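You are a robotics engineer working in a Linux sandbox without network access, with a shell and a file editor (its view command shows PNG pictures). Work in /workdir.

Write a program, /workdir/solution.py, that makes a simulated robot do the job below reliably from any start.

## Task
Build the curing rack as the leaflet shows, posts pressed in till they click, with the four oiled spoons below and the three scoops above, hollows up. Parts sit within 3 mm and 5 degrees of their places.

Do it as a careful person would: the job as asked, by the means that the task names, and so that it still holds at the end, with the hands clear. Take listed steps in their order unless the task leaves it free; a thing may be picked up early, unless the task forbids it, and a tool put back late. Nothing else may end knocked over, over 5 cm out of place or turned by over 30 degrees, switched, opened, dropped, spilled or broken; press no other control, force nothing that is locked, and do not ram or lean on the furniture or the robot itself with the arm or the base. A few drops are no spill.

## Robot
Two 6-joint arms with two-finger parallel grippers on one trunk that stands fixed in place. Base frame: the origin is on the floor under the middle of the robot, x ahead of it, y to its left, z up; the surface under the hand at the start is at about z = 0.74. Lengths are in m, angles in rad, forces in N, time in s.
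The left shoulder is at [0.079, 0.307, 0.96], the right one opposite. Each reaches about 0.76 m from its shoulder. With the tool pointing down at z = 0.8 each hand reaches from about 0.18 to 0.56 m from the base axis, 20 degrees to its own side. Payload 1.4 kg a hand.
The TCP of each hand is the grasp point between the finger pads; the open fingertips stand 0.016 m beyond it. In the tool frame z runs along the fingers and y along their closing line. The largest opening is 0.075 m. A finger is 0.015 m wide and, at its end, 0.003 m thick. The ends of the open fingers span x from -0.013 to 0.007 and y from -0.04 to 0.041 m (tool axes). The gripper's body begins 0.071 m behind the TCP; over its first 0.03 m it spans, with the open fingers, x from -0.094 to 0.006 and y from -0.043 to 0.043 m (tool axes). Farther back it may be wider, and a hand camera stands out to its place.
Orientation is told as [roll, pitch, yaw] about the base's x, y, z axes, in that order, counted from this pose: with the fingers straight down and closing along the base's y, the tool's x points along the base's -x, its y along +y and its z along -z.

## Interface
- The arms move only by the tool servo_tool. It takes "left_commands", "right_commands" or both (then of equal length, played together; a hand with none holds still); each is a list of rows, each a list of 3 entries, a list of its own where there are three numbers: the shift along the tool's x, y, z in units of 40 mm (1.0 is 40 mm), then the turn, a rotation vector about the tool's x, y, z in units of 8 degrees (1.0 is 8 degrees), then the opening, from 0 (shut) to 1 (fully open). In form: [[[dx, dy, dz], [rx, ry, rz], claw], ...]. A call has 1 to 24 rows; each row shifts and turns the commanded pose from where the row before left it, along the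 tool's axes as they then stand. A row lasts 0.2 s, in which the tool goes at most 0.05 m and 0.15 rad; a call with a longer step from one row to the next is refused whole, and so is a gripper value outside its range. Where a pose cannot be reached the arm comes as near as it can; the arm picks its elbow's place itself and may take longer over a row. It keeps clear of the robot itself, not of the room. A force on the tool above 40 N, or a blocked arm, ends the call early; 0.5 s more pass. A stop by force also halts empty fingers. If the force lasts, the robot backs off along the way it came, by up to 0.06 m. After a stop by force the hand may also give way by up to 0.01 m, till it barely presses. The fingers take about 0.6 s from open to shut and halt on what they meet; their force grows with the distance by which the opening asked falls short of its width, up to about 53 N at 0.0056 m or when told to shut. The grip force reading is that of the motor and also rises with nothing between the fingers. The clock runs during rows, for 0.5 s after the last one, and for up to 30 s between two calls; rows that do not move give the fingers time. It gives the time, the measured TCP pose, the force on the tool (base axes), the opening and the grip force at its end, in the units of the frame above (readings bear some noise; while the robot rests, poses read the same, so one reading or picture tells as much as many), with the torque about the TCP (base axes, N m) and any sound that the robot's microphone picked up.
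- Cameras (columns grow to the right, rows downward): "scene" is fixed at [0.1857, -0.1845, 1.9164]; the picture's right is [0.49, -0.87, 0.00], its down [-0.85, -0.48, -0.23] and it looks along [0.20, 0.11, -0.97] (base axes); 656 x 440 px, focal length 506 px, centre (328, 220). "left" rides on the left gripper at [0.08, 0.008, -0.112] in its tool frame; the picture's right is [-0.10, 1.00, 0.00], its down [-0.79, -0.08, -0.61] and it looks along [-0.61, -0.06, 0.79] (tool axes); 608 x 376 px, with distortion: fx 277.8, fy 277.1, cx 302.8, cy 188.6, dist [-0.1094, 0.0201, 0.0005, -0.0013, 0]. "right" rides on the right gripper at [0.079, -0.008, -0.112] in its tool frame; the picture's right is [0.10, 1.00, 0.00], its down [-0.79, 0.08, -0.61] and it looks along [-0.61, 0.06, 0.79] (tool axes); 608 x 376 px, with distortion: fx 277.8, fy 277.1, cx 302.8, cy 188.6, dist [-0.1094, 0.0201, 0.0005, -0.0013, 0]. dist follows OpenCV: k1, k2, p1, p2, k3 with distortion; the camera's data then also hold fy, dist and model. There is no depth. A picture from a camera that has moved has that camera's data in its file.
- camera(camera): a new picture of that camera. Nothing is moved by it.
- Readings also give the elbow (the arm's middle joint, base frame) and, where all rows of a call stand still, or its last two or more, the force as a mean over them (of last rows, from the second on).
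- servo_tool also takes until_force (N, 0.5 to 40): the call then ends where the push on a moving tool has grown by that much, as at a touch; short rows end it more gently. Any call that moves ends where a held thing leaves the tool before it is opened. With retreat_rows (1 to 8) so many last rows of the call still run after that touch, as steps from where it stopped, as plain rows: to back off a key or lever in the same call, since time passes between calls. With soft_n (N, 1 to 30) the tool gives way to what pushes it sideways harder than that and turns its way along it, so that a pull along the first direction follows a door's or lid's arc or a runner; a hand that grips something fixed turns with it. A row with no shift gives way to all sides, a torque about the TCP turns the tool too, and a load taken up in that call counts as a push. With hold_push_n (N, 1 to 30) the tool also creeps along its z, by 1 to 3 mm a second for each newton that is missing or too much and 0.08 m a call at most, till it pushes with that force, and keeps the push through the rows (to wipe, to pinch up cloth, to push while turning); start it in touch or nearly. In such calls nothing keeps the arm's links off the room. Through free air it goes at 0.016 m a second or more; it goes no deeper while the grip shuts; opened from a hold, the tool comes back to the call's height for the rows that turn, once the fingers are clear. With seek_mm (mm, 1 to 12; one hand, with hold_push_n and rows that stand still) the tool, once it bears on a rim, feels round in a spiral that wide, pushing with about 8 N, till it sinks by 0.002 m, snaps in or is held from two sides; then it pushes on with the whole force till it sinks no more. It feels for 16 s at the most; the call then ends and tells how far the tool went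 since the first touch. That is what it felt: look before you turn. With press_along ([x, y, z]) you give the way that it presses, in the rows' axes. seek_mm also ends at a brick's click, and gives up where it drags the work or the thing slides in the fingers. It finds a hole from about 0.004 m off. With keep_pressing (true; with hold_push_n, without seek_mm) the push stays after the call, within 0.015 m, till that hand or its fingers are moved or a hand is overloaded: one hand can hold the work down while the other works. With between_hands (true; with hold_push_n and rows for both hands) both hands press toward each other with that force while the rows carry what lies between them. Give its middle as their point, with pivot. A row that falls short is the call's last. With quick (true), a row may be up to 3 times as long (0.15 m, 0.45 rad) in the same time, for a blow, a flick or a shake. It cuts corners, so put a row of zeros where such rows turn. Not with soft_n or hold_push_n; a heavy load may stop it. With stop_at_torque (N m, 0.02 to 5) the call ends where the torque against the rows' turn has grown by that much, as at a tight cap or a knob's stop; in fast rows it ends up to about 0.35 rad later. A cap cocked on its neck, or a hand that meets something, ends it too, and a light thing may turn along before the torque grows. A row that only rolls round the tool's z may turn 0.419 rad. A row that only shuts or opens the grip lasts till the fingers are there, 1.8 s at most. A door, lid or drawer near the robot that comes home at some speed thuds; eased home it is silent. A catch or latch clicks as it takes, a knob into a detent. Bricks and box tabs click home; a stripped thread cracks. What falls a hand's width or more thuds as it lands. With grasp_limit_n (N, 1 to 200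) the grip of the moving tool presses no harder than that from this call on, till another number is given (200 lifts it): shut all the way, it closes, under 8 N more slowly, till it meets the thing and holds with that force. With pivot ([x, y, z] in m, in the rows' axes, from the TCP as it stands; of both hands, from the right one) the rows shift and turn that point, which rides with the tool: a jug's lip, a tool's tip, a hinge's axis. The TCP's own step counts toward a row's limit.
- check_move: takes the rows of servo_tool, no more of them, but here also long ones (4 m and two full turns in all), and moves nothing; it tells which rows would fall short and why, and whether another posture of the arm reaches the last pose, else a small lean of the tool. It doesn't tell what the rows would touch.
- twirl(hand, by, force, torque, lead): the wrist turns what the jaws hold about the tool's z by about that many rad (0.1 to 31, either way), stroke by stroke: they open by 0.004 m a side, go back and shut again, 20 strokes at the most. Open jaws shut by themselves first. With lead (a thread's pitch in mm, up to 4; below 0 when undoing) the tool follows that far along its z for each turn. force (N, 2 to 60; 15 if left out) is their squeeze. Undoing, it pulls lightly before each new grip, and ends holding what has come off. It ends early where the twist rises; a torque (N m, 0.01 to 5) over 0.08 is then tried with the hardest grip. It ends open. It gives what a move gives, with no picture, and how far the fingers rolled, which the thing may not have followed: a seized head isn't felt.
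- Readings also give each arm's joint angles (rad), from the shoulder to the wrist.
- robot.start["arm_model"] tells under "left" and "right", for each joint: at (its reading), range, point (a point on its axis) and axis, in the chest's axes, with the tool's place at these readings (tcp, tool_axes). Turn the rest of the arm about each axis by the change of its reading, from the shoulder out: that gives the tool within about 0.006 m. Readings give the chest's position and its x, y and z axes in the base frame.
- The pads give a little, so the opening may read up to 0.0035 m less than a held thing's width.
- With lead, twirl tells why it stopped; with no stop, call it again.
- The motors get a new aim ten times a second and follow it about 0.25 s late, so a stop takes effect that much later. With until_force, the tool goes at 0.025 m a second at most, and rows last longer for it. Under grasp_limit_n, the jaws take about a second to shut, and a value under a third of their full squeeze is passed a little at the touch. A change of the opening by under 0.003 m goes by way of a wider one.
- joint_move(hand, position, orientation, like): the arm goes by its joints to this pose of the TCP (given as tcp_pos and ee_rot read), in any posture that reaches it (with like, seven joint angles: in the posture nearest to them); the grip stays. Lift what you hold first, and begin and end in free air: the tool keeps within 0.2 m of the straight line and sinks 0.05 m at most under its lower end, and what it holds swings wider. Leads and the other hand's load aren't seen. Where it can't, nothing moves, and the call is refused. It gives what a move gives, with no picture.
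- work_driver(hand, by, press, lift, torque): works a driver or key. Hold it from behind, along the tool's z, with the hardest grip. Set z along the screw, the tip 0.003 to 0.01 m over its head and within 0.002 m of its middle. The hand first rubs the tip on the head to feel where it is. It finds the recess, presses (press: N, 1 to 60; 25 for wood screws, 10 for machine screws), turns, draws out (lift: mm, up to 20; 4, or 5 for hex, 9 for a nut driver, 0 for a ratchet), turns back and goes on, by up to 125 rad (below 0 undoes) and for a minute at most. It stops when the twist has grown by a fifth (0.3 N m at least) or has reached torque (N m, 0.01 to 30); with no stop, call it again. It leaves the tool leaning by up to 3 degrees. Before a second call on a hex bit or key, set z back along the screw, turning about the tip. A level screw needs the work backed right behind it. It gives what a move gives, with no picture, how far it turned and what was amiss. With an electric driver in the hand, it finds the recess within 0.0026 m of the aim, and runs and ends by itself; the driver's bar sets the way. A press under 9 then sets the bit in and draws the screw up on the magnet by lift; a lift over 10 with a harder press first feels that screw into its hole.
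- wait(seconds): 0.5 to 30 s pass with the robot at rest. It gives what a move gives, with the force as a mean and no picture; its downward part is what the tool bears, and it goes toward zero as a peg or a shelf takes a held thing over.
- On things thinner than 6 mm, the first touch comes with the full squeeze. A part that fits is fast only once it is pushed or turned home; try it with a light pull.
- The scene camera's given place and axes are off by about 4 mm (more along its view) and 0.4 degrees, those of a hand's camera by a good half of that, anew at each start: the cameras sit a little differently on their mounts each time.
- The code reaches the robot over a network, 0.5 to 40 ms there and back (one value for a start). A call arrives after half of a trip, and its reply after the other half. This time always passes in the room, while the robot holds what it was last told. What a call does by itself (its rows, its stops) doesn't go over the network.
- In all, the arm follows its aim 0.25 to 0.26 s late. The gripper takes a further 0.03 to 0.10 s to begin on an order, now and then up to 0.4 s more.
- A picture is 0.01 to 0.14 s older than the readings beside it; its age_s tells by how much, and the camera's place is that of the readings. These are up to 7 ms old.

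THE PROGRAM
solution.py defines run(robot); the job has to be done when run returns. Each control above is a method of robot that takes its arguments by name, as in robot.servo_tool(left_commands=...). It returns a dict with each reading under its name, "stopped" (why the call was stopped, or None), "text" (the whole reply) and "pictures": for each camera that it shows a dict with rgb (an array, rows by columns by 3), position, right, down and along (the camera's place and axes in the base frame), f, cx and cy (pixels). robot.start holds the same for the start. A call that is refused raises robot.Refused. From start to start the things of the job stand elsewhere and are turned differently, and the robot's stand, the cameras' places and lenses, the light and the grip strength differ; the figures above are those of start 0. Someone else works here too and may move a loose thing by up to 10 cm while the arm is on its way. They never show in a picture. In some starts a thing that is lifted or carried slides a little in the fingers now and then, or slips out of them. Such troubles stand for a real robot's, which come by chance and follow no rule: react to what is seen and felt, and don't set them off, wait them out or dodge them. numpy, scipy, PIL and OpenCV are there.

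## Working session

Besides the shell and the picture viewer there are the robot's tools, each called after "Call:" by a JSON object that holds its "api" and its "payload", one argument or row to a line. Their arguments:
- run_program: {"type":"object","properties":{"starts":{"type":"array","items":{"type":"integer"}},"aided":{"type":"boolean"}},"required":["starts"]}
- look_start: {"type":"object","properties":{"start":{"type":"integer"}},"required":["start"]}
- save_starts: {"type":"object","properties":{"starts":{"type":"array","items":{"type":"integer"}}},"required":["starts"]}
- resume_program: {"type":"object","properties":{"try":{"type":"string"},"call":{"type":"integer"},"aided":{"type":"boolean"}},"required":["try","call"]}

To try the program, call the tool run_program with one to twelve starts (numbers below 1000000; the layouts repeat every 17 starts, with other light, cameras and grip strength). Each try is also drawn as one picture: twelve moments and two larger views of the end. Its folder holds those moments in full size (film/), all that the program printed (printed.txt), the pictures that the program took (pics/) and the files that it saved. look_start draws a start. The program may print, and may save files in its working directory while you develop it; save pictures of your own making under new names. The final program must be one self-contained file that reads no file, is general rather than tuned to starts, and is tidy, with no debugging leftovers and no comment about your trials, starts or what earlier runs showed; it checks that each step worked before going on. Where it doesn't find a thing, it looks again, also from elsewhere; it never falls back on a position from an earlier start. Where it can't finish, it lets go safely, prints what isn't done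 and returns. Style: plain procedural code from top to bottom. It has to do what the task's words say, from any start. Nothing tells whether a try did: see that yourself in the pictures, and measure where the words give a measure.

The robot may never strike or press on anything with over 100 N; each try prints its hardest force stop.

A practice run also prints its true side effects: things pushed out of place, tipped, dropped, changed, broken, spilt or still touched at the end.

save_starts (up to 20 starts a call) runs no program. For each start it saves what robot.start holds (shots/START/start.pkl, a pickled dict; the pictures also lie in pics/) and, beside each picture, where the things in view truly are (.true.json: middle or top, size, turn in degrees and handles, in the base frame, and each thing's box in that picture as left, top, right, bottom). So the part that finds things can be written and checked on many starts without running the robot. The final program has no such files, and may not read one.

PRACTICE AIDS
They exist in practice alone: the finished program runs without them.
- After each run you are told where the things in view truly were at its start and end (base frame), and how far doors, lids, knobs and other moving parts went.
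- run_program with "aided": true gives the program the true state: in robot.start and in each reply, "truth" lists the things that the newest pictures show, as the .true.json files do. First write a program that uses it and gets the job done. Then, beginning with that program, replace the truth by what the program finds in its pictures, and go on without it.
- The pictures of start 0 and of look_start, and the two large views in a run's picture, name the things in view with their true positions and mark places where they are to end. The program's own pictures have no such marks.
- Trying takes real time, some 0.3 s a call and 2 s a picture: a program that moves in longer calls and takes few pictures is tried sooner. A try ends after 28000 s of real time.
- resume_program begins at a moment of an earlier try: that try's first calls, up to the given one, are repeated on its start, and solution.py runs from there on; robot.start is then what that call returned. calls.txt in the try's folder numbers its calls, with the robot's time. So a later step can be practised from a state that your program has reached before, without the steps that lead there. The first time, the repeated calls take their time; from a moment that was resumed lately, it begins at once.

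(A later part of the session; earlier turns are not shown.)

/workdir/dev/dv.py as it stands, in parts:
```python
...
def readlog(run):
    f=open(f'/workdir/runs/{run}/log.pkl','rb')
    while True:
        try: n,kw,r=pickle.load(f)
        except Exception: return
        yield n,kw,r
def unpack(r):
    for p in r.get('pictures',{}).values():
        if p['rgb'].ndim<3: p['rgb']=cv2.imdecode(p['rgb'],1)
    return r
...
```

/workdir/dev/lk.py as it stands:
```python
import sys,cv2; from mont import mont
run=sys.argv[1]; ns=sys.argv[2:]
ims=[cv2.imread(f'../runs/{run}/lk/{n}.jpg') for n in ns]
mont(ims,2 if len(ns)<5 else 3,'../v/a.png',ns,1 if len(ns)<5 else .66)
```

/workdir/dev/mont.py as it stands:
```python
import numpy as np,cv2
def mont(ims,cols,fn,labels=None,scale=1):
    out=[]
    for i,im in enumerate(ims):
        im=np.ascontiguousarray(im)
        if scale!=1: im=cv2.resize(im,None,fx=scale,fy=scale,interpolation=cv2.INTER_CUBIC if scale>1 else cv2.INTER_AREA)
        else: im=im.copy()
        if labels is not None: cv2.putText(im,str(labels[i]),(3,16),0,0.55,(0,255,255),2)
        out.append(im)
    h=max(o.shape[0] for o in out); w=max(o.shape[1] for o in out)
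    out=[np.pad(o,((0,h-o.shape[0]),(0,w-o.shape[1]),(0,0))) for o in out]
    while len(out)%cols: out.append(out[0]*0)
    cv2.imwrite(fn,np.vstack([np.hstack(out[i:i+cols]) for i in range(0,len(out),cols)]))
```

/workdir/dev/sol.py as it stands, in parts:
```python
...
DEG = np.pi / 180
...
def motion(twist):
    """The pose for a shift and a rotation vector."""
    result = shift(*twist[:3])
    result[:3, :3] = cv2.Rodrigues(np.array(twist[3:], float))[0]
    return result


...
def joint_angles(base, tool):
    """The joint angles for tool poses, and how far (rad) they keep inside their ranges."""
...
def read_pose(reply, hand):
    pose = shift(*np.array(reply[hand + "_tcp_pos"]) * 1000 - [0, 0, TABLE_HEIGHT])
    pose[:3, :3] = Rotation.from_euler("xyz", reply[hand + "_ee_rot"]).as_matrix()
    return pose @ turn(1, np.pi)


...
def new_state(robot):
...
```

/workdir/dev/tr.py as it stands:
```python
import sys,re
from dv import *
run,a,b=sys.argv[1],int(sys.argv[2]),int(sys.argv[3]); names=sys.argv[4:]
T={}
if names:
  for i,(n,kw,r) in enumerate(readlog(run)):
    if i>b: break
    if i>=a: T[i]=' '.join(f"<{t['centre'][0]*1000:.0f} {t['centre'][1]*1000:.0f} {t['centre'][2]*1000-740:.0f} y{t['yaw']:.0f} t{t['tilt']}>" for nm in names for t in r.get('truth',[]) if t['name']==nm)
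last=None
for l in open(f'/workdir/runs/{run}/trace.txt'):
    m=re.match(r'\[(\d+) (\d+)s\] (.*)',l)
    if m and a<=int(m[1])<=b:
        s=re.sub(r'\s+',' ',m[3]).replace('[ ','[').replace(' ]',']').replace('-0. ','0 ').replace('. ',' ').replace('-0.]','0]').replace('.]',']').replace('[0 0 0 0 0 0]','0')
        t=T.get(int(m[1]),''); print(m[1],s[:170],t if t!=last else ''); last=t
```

```bash
cd /workdir/dev; python tr.py 015_start55 192 262 | cut -c1-150; python tr.py 015_start63 228 262 "spoon bowl comb" | cut -c1-200
```

```text
192  look right tool [1 -0.9 0.9 0.1 0.2 0.2] post [0.8 -0.1 0.1 -0.1 -0.5 0] 
192  pick True 
194  travel right [460.1 -167 113.5] True err [0.9 0.9 3.1] 
195  look right tool [0.2 1 -0.5 -0.1 0 -0.2] post [2.3 0 0.2 0 -1.4 0] board [0.2 -0.3 0 0 0.1 0.1] 
203  settle [2.6 3.4 13.9] -> [-0.3 -0.1 0.1] [-0.2 -0.1 -0.1] n 8 e1.39 
204  look right tool [0.5 -0.1 0.7 0 0.1 0.1] post [-0.2 0.1 0 0.1 0.1 0] board [0 -0.1 0 0 0 0] 
204  line_up True 
205  lower [-0.8 -0.4 11.3] -> [-2.3 -1.2 5.6] [-0.3 0.4 -0.2] F [-1 -0.2 4.4] 
206  look right tool [0.1 0.5 -0.7 0 0 0] post [-0.1 0 0 0 0 0] board 0 
206  feel 10.9 of 13 [-1.7 -0.6 11 -0.2 0.4 -0.2] 
207  look right tool [0.2 0.4 -0.2 0 0.1 0] 
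208  slide [460.5 -167.2 98] err [2.5 -0.5 3.3] [0.2 -0.6 0.3] F [-8.8 -2.7 0.2] 
209  slide [460.5 -167.2 110] err [0.6 -0.3 -1] [0.1 0.1 0.2] F [0.6 -0.4 -3.9] 
210  look right tool [0.7 0.2 1.1 0 0.2 -0.1] post [-0.3 0.1 -0.1 0.1 0.2 0] board [-0.1 0 0 0 0 0] 
215  settle [-0.6 -0.6 5.8] -> [0.5 0.2 -0.4] [-0.1 0.4 -0.1] n 5 e1.31 
216  look right tool [-0.3 -0.2 -0.8 0.1 -0.1 0] post [0.1 -0.1 -0.1 -0.1 0 0] board [0.1 0 0 0 0 0] 
225  settle [1.1 0.1 0.4] -> [0.3 0.1 -0.2] [-0.4 0.2 -0.2] n 9 e1.31 
226  look right tool [0.3 -0.4 0.3 0 0.1 0.1] post [0 -0.1 -0.1 0 0 0] board [-0.1 0 0 0 0 0] 
226  line_up True 
227  lower [0.1 -0.5 11.3] -> [-3.4 -0.5 6.5] [-0.6 0.7 -0.2] F [6.2 0.6 10.5] 
228  look right tool [0.2 -1.4 -1.1 0.1 0 0.2] post [0.1 0 0 0 0 0] board 0 
228  feel 11.6 of 13 [-2.5 1.1 11.6 -0.3 0.8 -0.1] 
229  look right tool [0.2 -1.1 -0.8 0.1 0 0.2] 
230  slide [460.3 -167.1 97.9] err [0 -0.4 2.2] [0.4 0.1 0.3] F [-8.1 -2.3 -0.2] 
231  slide [460.3 -167.1 109.9] err [0.2 0.3 -1.5] [0.4 0.4 0.3] F [4.1 1.1 -2.3] 
232  look right tool [0.8 -0.1 1.3 0.1 0.2 0] post [-0.2 0 0 0 0 0] board 0 
237  settle [-0.4 0.6 5.2] -> [-0.1 0.1 -0.8] [-0.5 0.5 -0.2] n 5 e1.31 
238  look right tool [-0.5 0.3 -0.5 0 -0.1 0] post [0 0 0 0 0.1 0] board 0 
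238  line_up True 
239  lower [0.3 0.6 11.7] -> [0 0.2 6.2] [-0.6 0.4 -0.2] F [5.3 2 14] 
240  look right tool [-0.3 0.1 -1.9 0.1 -0.1 0.1] post [0.1 0 -0.1 0 0 0.1] board 0 
240  feel 11.0 of 13 [-0.6 -0.6 11 -0.3 0.5 -0.1] 
241  look right tool [-0.2 -0.1 -1.2 0.1 -0.1 0.1] 
242  slide [459.9 -168.6 97.6] err [1.5 0.7 1.3] [0.4 0 0.2] F [3.3 1.3 5.2] 
243  slide [459.9 -168.6 109.6] err [1.9 0.8 -3.4] [0.4 0.1 0.2] F [6 1.9 -1.2] 
244  look right tool [1 0.7 1.7 0 0.3 -0.1] post [-0.5 -0.1 0 -0.1 0.2 0] board [0.1 0 0 0 0 0] 
249  settle [1.7 -1.9 2.8] -> [0 -0.5 0] [-0.7 0.6 0.1] n 5 e1.31 
250  look right tool [-0.2 -1.4 -0.7 0.1 -0.1 0.2] post [0 0 0 0 0.1 0] board 0 
253  settle [0.6 -1.8 0.7] -> [-0.1 0.4 -0.9] [-0.8 0.6 0.2] n 3 e1.31 
254  look right tool [0 -0.4 0.1 0 0 0.1] post [0.1 0 -0.1 0 0 0] board 0 
254  line_up True 
255  lower [0.1 0 10.8] -> [-0.2 0.3 6.7] [-0.7 0.5 0.3] F [4.5 1.2 14.3] 
256  look right tool [-0.2 -1 -1.6 0.1 -0.1 0.2] post [0.1 0 -0.1 0 0 0.1] board 0 
256  feel 11.4 of 13 [-1.3 2.7 11.4 -0.5 0.6 0.5] 
257  look right tool [-0.2 -0.9 -1.2 0.1 -0.1 0.2] 
258  slide [458.3 -166.3 97.8] err [1.7 0.2 1.1] [0.4 -0.3 -0.1] F [7 2.9 6.6] 
259  slide [458.3 -166.3 109.8] err [0.1 -0.3 -3.3] [0.4 -0.2 -0.1] F [9 3.8 -0.8] 
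260  look right tool [0.9 0.8 1.5 0 0.3 -0.3] post [-0.8 -0.1 0.1 -0.1 0.5 0] board 0 
228  settle [1.9 -0.6 3.4] -> [1.1 -0.5 1.1] [0.3 -0.1 -0.2] n 1 e1.28 <517 -73 29 y92 t0>
229  claw 0 -> 21.4 <518 -73 30 y91 t0>
230  slide [523.7 -184.3 39.7] err [0.1 -0.2 -2.9] [-0.1 0 0] F [0.2 -0.9 0] <518 -73 30 y91 t1>
231  slide [523.7 -184.3 70.9] err [-1.6 -1 -7.3] [0.3 -0.2 0.4] F [1.3 -1.1 -5.4] <516 -74 56 y91 t1>
232  look right tool [-1.2 -0.5 0.7 0.1 -0.1 0.1] spoon bowl comb [1.1 0.4 -0.9 -0.1 0.2 0.2] 
232  pick True 
234  travel right [561.9 -135.4 138] True err [1.9 -0.5 -2.2] <557 -23 130 y91 t0>
235  look right tool [-0.2 0.3 -1.2 -0.1 0 -0.1] spoon bowl comb [0.2 0 -0.1 0 0.1 0] board [-0.1 -0.2 0 0 0 0] 
240  settle [2.6 -1.2 8] -> [0.2 0.2 0] [-0.4 -0.3 0] n 5 e0.81 <555 -23 121 y91 t1>
241  look right tool [-0.6 0.2 0.2 0 0 0] spoon bowl comb [0 0 -0.2 0 0.1 0] board [-0.1 0 0 0 0 0] 
241  line_up True 
242  lower [0.5 -0.3 13.3] -> [-1.2 3.6 10.2] [1.2 -0.2 0] F [3.8 0 4.2] <554 -19 120 y91 t2>
243  look right tool [0.8 0.2 -1 -0.1 0.1 -0.1] spoon bowl comb [0 0 -0.5 0 0.3 0] board 0 
243  feel 88.4 of 87 [3.5 1 86.6 -0.2 -0.9 0] 
244  slide [561.5 -135.5 125.3] err [0.9 2 4.6] [-0.3 0.7 0] F [-12.5 -0.8 -1.4] <556 -19 127 y91 t2>
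245  slide [561.5 -135.5 135.9] err [0 1.6 1.2] [0 0.7 0.2] F [-5.9 0.5 -3.3] <554 -20 133 y91 t2>
246  look right tool [0.8 -0.3 0.5 0.1 0.1 0] spoon bowl comb [0.1 -0.1 0 0 0.1 0] board [0.1 0 0 0 0 0] 
249  settle [-0.2 3 10.6] -> [0.4 0 1.1] [0.6 0.2 -0.2] n 3 e0.81 <554 -21 125 y91 t2>
250  look right tool [0.9 -0.3 -0.1 0 0.1 -0.1] spoon bowl comb [0 0 0.1 0 0 0] board [0.1 0 0 0 0 0] 
252  settle [-0.1 0.9 1.8] -> [-0.3 0 -0.4] [0.7 0.3 -0.1] n 2 e0.82 <554 -22 123 y91 t2>
253  look right tool [0 0 -0.1 0 0 0] spoon bowl comb [0 0 0.1 0 0 0] board 0 
253  line_up True 
254  lower [-0.4 0.1 13.8] -> [1.3 3.6 11.7] [2.4 -0.3 0.1] F [2.2 -0.4 7.4] <556 -19 122 y92 t4>
255  look right tool [1.7 0.3 -1.3 -0.1 0.3 0] spoon bowl comb 0 board 0 
255  feel 92.7 of 87 [3.1 -1.7 88 -0.3 -2.3 0] 
256  slide [561.5 -136 129.3] err [1.1 -1.1 -5] [0 -0.2 -0.1] F [-1.4 -0.7 -3.5] <556 -25 119 y91 t1>
257  slide [561.5 -136 135.6] err [1.7 -1.6 -4.9] [-0.1 -0.2 -0.1] F [14.2 0.5 -1.8] <557 -25 125 y91 t1>
258  look right tool [-0.5 0.3 0.2 0 0 0] spoon bowl comb [0.1 0 0.4 0 -0.2 0] board [-0.1 0 0 0 0 0] 
```

```bash
cd /workdir/dev; python lk.py 015_start63 241 243 253 255; cat > jd.py <<'EOF'
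from dv import *
run,hand,a,b=sys.argv[1],sys.argv[2],int(sys.argv[3]),int(sys.argv[4])
for i,(n,kw,r) in enumerate(readlog(run)):
    if n=='start': base=new_state(types.SimpleNamespace(start=unpack(r)))['tools'][hand]['base']; C=read_pose(r,hand)
    if n!='servo_tool': continue
    for d,w,c in kw.get(hand+'_commands',[]): C=C@motion(np.r_[np.array(d)*40,np.array(w)*8*DEG])
    M=read_pose(r,hand)
    if r['stopped'] or 'out of reach' in r['text']: C=M
    if a<=i<=b:
        q=joint_angles(base,M)[0]; qc=joint_angles(base,C)[0]
        print(i,'q',(q/DEG).round(1),'cmd-q',((qc-q)/DEG).round(2),'dp',(C-M)[:3,3].round(1),'F',r[hand+'_wrist_force'])
    if i>b: break
EOF
python jd.py 015_start63 right 234 257
```

```text
234 q [  7.9  62.2  42.   73.8 -23.3  97. ] cmd-q [-0.12  1.37 -2.37  1.82 -0.84 -0.02] dp [-0.1  0.9  0.1] F [-12.4, -0.9, -0.5]
236 q [  8.   61.9  45.4  71.9 -23.4  96.9] cmd-q [-0.18  0.51 -1.34  0.25 -1.21 -0.01] dp [3.5 1.7 3.9] F [13.3, 1.0, -0.2]
237 q [  8.   60.9  47.1  70.1 -23.4  97. ] cmd-q [-0.17  0.6  -1.78  0.72 -1.14 -0.1 ] dp [3.3 1.6 5. ] F [-1.1, -0.4, -3.1]
238 q [  8.   60.8  46.3  70.1 -23.3  97. ] cmd-q [-0.18  1.06 -2.3   1.68 -1.19 -0.13] dp [1.  1.3 3.3] F [-4.8, -0.1, -2.4]
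239 q [  7.9  60.7  46.4  70.1 -23.3  97. ] cmd-q [-0.14  0.89 -1.87  1.43 -1.2  -0.09] dp [0.5 1.6 2.9] F [8.5, 0.8, 0.2]
240 q [  8.   60.8  46.6  70.1 -23.4  97. ] cmd-q [-0.18  0.56 -1.34  1.   -1.18 -0.13] dp [0.6 1.2 3.3] F [9.9, 1.2, -1.0]
242 q [  7.9  60.6  49.1  67.7 -25.1  97. ] cmd-q [-0.1   1.1  -1.56  0.77  0.53 -0.07] dp [ 2.  -1.8 -3.5] F [3.8, 0.0, 4.2]
244 q [  7.8  60.9  46.7  69.7 -24.9  96.9] cmd-q [-0.22  0.87 -1.23  1.1  -0.51 -0.34] dp [-0.4 -0.9 -1.2] F [-12.5, -0.8, -1.4]
245 q [  7.7  60.9  45.1  71.8 -24.9  96.9] cmd-q [-0.19  0.67 -1.57  1.23 -0.52 -0.35] dp [ 0.6 -0.4  2.2] F [-5.9, 0.5, -3.3]
247 q [  7.6  60.9  46.1  71.1 -24.9  96.8] cmd-q [-0.14  0.86 -1.22  0.45  0.16 -0.52] dp [ 1.8 -1.4 -2.2] F [-3.7, -0.2, 0.6]
248 q [  7.5  61.1  46.1  70.9 -24.9  96.6] cmd-q [-0.12  0.85 -0.99  0.26  0.14 -0.39] dp [ 1.6 -1.2 -3.2] F [-1.7, 1.7, 2.1]
249 q [  7.5  61.2  46.5  70.2 -24.8  96.7] cmd-q [-0.13  1.02 -1.23  0.52  0.06 -0.52] dp [ 1.2 -1.2 -3.4] F [-1.8, 0.6, 2.5]
251 q [  7.5  61.3  46.7  70.1 -24.9  96.6] cmd-q [-0.16  0.89 -1.31  0.54  0.13 -0.45] dp [ 1.8 -1.5 -2.1] F [1.7, 1.0, 1.0]
252 q [  7.4  61.3  46.8  70.  -24.9  96.6] cmd-q [-0.16  1.19 -1.94  1.04  0.11 -0.5 ] dp [ 1.9 -1.4 -1.8] F [-12.7, 0.0, -0.4]
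254 q [  7.4  61.6  48.2  67.5 -26.6  96.4] cmd-q [-0.12  1.39 -1.21  0.83  1.82 -0.32] dp [  0.1  -5.2 -10.2] F [2.2, -0.4, 7.4]
256 q [  7.6  61.6  46.2  70.  -24.1  96.5] cmd-q [-0.09  0.61 -1.85  1.51 -0.14 -0.33] dp [ 0.6 -0.4  3.2] F [-1.4, -0.7, -3.5]
257 q [  7.5  61.5  45.   71.2 -24.1  96.5] cmd-q [-0.03  0.63 -1.87  1.62 -0.15 -0.32] dp [0.  0.1 3.1] F [14.2, 0.5, -1.8]
```

View /workdir/v/a.png

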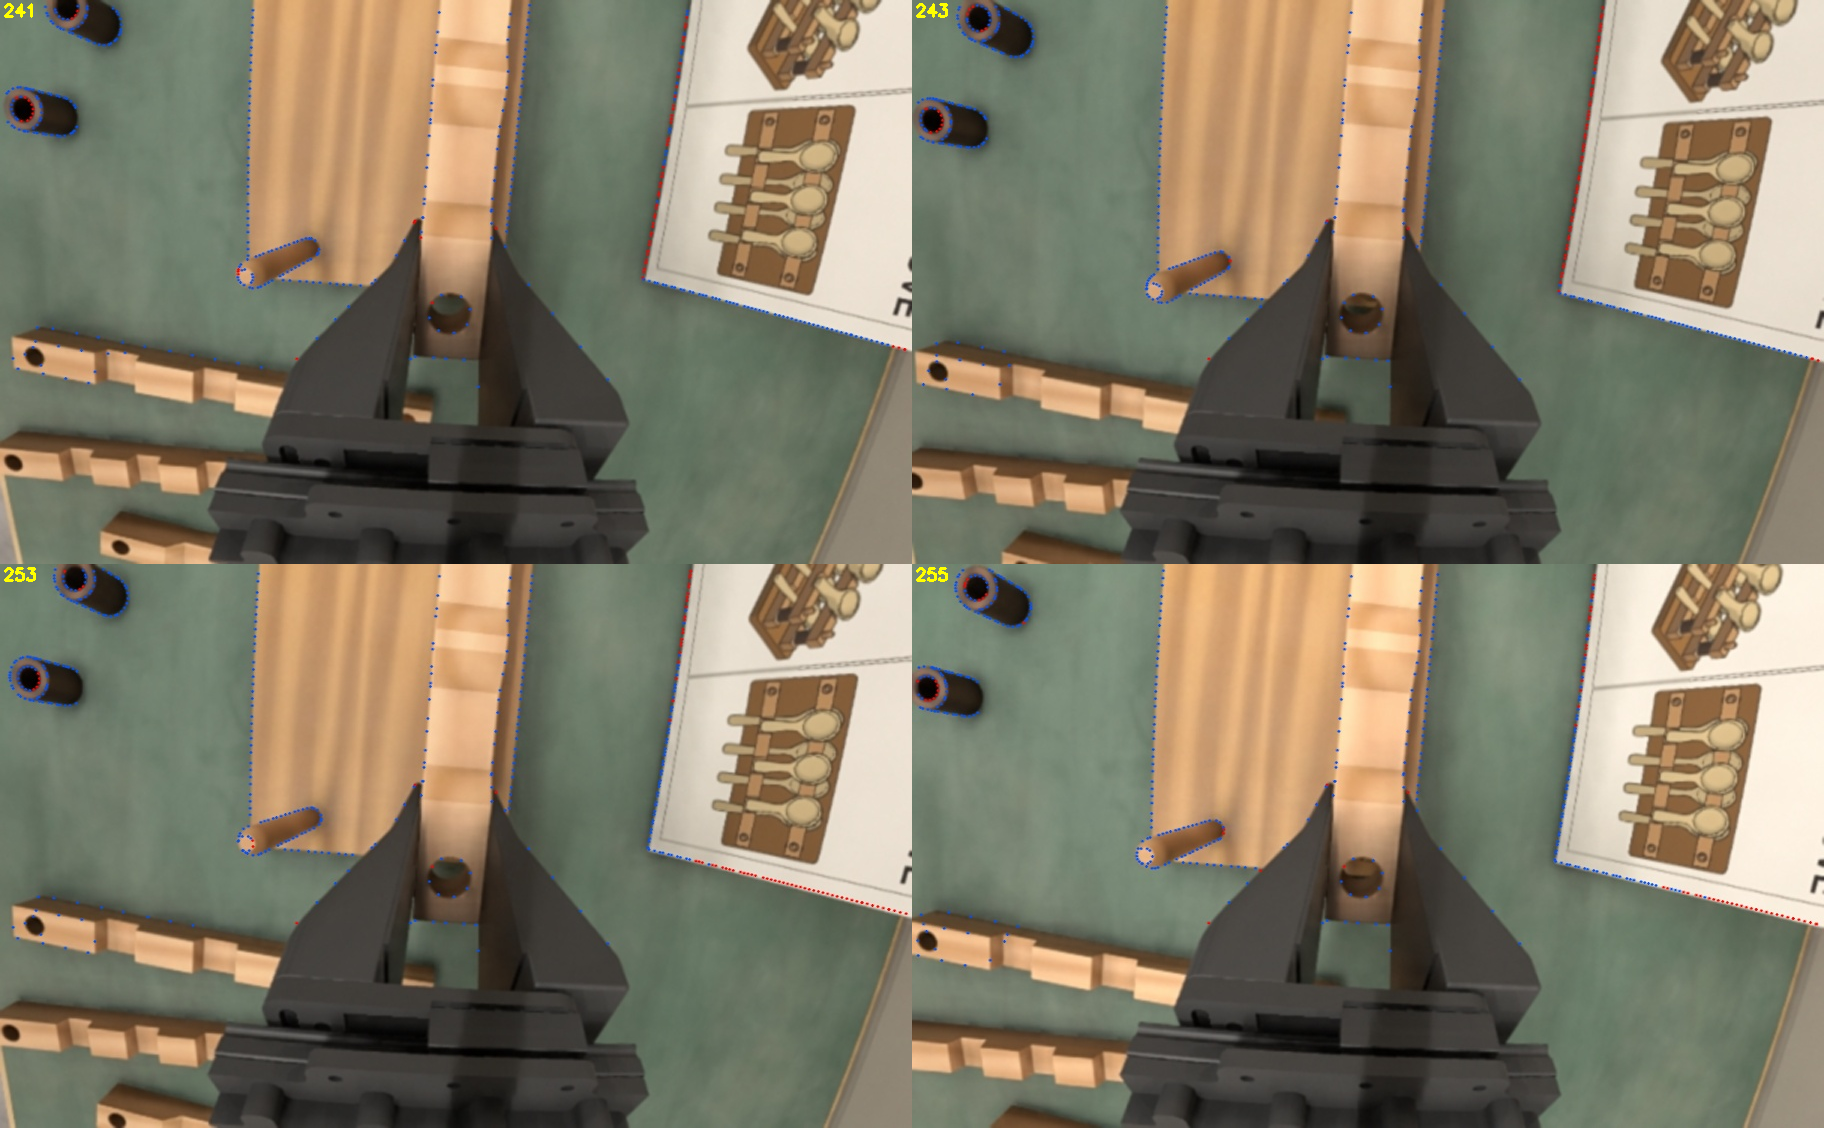

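```bash
cd /workdir/dev; python tr.py 015_start58 128 156 "rack post" | cut -c1-170; python tr.py 015_start56 36 36 | cut -c1-170;  python tr.py 015_start66 64 65 | cut -c1-170; python tr.py 015_start66 545 553 "scoop bowl comb"| cut -c1-190;  python tr.py 015_start57 788 810 | cut -c1-170
```

```text
134  settle [5 1.5 -0.3] -> [-0.4 0.6 -1.3] [1.3 0.1 -0.3] n 10 e1.18 <547 82 73 y-74 t10>
135  look left tool [-0.2 -0.1 0 0 0 0] post [0.1 0 0 0 0 0] board 0 
135  line_up True 
136  lower [-0.1 0.6 10.8] -> [-2.5 2 4.2] [1.4 0.4 -0.2] F [0.8 -0.5 2.7] <545 83 67 y-74 t10>
137  look left tool [-0.7 -0.8 -0.2 0.2 -0.1 -0.1] post [0.3 0 0 0 -0.1 0] board 0 
137  feel 9.4 of 13 [-0.6 3.6 9.4 1.5 -0.5 -0.1] 
137  engage True 
138  slide [536.7 82 90.2] err [-0.8 2.3 5.5] [-0.7 -0.2 0.5] F [2.2 -3.7 5.4] <545 83 66 y-74 t10>
139  press [-1.3 2.6 6.3 0.7 0.1 -0.2] F [3.4 -3.3 11] <546 82 66 y-74 t10>
140  press [-1.9 3.5 4.8 0.7 0.3 -0.2] F [2 -2.6 14.8] 
141  press [-3.9 4.3 3.6 0.9 0.7 -0.3] F [1 -2.5 17.5] 
142  press [-6 5.9 1.6 1.3 1.3 -0.4] F [0.7 -1.4 20.1] <545 81 66 y-74 t9>
143  press [-7.9 6 0 1.4 1.7 -0.5] F [-2.2 0 23.3] <545 80 66 y-74 t9>
144  press [-1.6 0.4 7.4 0.2 0.3 -0.1] F [2.3 -4.2 8.9] <545 79 66 y-74 t9>
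145  look left tool [-0.1 -1.7 -2.1 0.3 -0.1 0] post [0.2 0 0 0 -0.2 0.1] board 0 
145  feel 7.4 of 13 [-1.4 0.4 7.4 0.2 0.1 -0.1] 
146  press [-4.8 1.8 3.6 0.5 0.9 -0.4] F [-3.4 1.4 16.9] <546 79 66 y-74 t9>
147  press [-8 4.3 0.3 1.2 1.8 -0.4] F [-2.4 0.7 22.8] 
148  press [-11.3 5.8 -3.3 1.2 2.5 -0.2] F [1.1 -1.7 25.3] <544 79 66 y-73 t8>
149  press [-65.1 13.4 -26.3 2.6 13.6 -3.1] F [-1.8 -5.4 7.6] <515 66 47 y-72 t51>
150  press [-5.8 1.2 -2.6 0.1 1.5 0.1] F [0.6 0.1 -3.2] <556 88 75 y-63 t75>
151  look left tool [1.8 -1.2 -0.6 0.2 0.1 0.1] post 0 board [-8 0.9 0 0 0 1] 
151  feel -2.6 of 13 [-12.9 -4.6 -2.6 0.1 1.5 -0.9] 
152  look left tool [-0.5 -2 -1.8 0.4 -0.1 -0.1] post 0 board [-0.1 0.1 0 0 0 0] <557 88 77 y-63 t75>
152  feel -2.6 of 13 [-13 -4.7 -2.6 0.1 1.5 -0.9] 
152  plug True 
153  claw 20.7 -> 20.7 <596 31 6 y-65 t90>
154  slide [534.1 81.1 88.7] err [0.7 -0.4 0.4] [0.1 0.1 0.1] F [-3.3 1.9 -2.3] 
155  slide [534.1 81.1 133.5] err [0.3 -0.4 -1.7] [-0.1 0.2 0.2] F [1.4 -0.1 -2.8] 
156  FORGET post [546.4 95.2 8.1] 
156  look left tool [0.6 -0.7 0.1 0.1 0.1 0] post 0 board [-0.1 0.3 0 0 0 0.2] 
156  put True post board [122 39 5] off [3 0]  
156 Traceback (most recent call last): 
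36 SURVEY missing [] 
36 PLAN post [-122 39 5] left at [274.7 -245.9 72.7] tilt 30 pinch [0 0 62] w 12.0 cost 4.1 direct  
36  travel left [274.7 -245.9 132.7] False err [-21.2 581.7 150.3] 
36  pick False 
36 PLAN post [-122 39 5] left at [323.3 -235.4 85.9] tilt 40 pinch [0 0 76] w 12.0 cost 4.5 direct  
64  look left tool [0.9 -1 0 0.2 0.2 0] post [0.1 0 0.1 1 0.1 0] board [-0.3 0.2 0 0 0 0] 
64  put True post board [-122 39 5] off [0.9 1] fast 
64 PLAN post [-122 -39 5] left at [251.8 -203.5 86.7] tilt 20 pinch [0 0 76] w 12.0 cost 2.2 direct  
65  TEXT left hand out of reach, approached as far as the arm can: row 20 (row 20: the arm would meet the other arm; short by 0.015 m and 0.07 rad) 
65  travel left [251.8 -203.5 135.3] False err [17.6 18.2 7.5] 
65  pick False 
65 PLAN post [-122 -39 5] left at [251.4 -202.7 86.5] tilt 30 pinch [0 0 76] w 12.0 cost 2.4 direct  
547  STOPPED stopped in row 4 (right hand): the force on the tool passed its limit at 42 N (the readings are from after the stop); the commanded pose is now the measured one <412 -395 11 y-1
547  settle [-2.9 0.7 -0.9] -> [-1.8 1.2 -0.6] [1.4 1.5 0] n 7 e2.57 
548  claw 0 -> 21.7 <413 -397 11 y-174 t0>
549  slide [387.1 -399.8 19.5] err [0.6 0 -1.7] [0 0 0] F [-0.6 -0.1 -5.8] 
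550  slide [387.1 -399.8 50.7] err [-1 1.2 -3] [0 0 -0.1] F [-1.1 -0.6 -6.5] <411 -396 41 y-174 t0>
551  look right tool [0.6 -0.3 0.1 0.1 0.1 0] scoop bowl comb [0.6 0.1 0.3 -0.5 -0.1 0.5] 
551  pick True 
788  look right tool [-0.9 -0.1 0.1 0.1 -0.1 0.2] scoop handle comb [0 0 0 0 0 0.1] 
788 STEP scoop handle comb True [0.3 0.1] 
788 PLAN scoop [66 9.5 80] left at [692.1 492.5 24.7] tilt 45 pinch [-26 0 6] w 19.0 cost 13.5 skewed 
790  travel right [260 -340 280] True err [3.8 -1.7 -0.4] 
792  travel left [692.1 492.5 51.9] True err [1 1.1 1.2] 
793  look left tool [-1.7 -0.7 -0.7 0.1 -0.1 0] scoop [-0.1 0.2 -0.1 -0.2 0.1 0.1] 
794  slide [692.4 492.4 46.9] err [1.4 -1.5 1.8] [0.2 -0.3 -0.1] F [0 -0.3 3.2] 
795  slide [692.4 492.4 24.6] err [-1.2 0.9 0.2] [-0.2 0 -0.2] F [-15.1 -5.2 6.5] 
796  look left tool [0.8 -1.5 -0.3 0.2 0.1 0] scoop [-0.1 -0.1 0 0 0 0] 
796  settle [-0.3 -0.7 0.7] -> [-0.3 -0.7 0.7] [-0.2 0 0.1] n 0 e0.83 
797  claw 0 -> 0.0 
798  claw 37.3 -> 37.0 
799  slide [697 491.8 29.2] err [3 1.2 1.5] [0.5 -0.4 -0.1] F [-13.9 -4.8 3.2] 
800  slide [697 491.8 53.6] err [0.9 1.2 -7.7] [-0.1 0.1 -0.1] F [-0.3 0.2 -4.1] 
800  pick False 
800 PLAN scoop [66 9.5 80] left at [692.3 492.6 24.6] tilt 45 pinch [-26 0 6] w 19.0 cost 14.5 skewed 
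802  travel left [692.3 492.6 51.8] True err [-0.6 -0.7 2.2] 
803  look left tool [0.7 -0.7 -0.1 0.1 0.1 0] scoop [0 -0.1 0 0 0 0] 
804  slide [692.3 492.7 46.8] err [0.1 0.4 1.2] [0.2 -0.1 0.1] F [-12.7 -5.1 2.9] 
805  slide [692.3 492.7 24.6] err [-0.4 1.1 1.2] [0.2 -0.2 0] F [-0.2 -0.8 3.2] 
806  look left tool [1 -1.2 -0.2 0.1 0.1 0] scoop [0 -0.1 0 0 0 0] 
806  settle [0.3 -0.4 1.4] -> [0.3 -0.4 1.4] [0.1 -0.4 -0.1] n 0 e0.84 
807  claw 0 -> 0.0 
808  claw 37.3 -> 37.2 
809  slide [695.7 493.3 28.9] err [1.1 1.4 -0.2] [-0.1 -0.2 0] F [5.8 1.4 -0.5] 
810  slide [695.7 493.3 53.3] err [1.9 1.4 -4.2] [0.2 -0.4 0] F [14.1 4.7 -3.4] 
810  pick False 
810 PLAN scoop [66 9.5 80] left at [692.2 492.7 24.6] tilt 45 pinch [-26 0 6] w 19.0 cost 14.7 skewed 
```

```bash
cd /workdir/dev; python tr.py 015_start58 104 124 "rack post" | cut -c1-170 | grep -v "slide\|settle"; python lk.py 015_start58 $(ls ../runs/015_start58/lk | grep jpg | sed 's/.jpg//' | sort -n | awk '$1>104 && $1<140' | sed -n '2p;3p;4p;$p')
```

```text
105  travel left [255.3 -209.5 135.2] True err [0.2 -0.6 0.7] 
106  look left tool [0.7 0.5 -0.5 -0.1 0.1 0.2] post [0.1 -0.1 0 0 0 0] <256 -213 55 y-177 t0>
109  look left tool [0.1 0.5 -0.1 0 0 0.1] post [0.1 0 0 0 0 0] 
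110  claw 0 -> 10.5 <257 -215 56 y-177 t0>
113  look left tool [2.1 0.2 0.7 0 0.4 0.3] post [3 0 1 0 -1.6 0] 
113  pick True 
115  travel left [541.6 85.2 113.7] True err [-0.9 0.3 0.4] <546 83 84 y-73 t2>
116  look left tool [-0.9 -0.4 -0.4 0.2 -0.1 -0.2] post [-17.2 1.1 1 0.8 14.8 -0.1] board [0.2 0 0 0 0 -0.1] 
124  look left tool [1.4 -0.8 -0.1 0.1 0.1 0.1] post [6.5 -0.5 0.4 -0.3 -3.5 -0.1] board [-0.1 0.1 0 0 0 0] 
```

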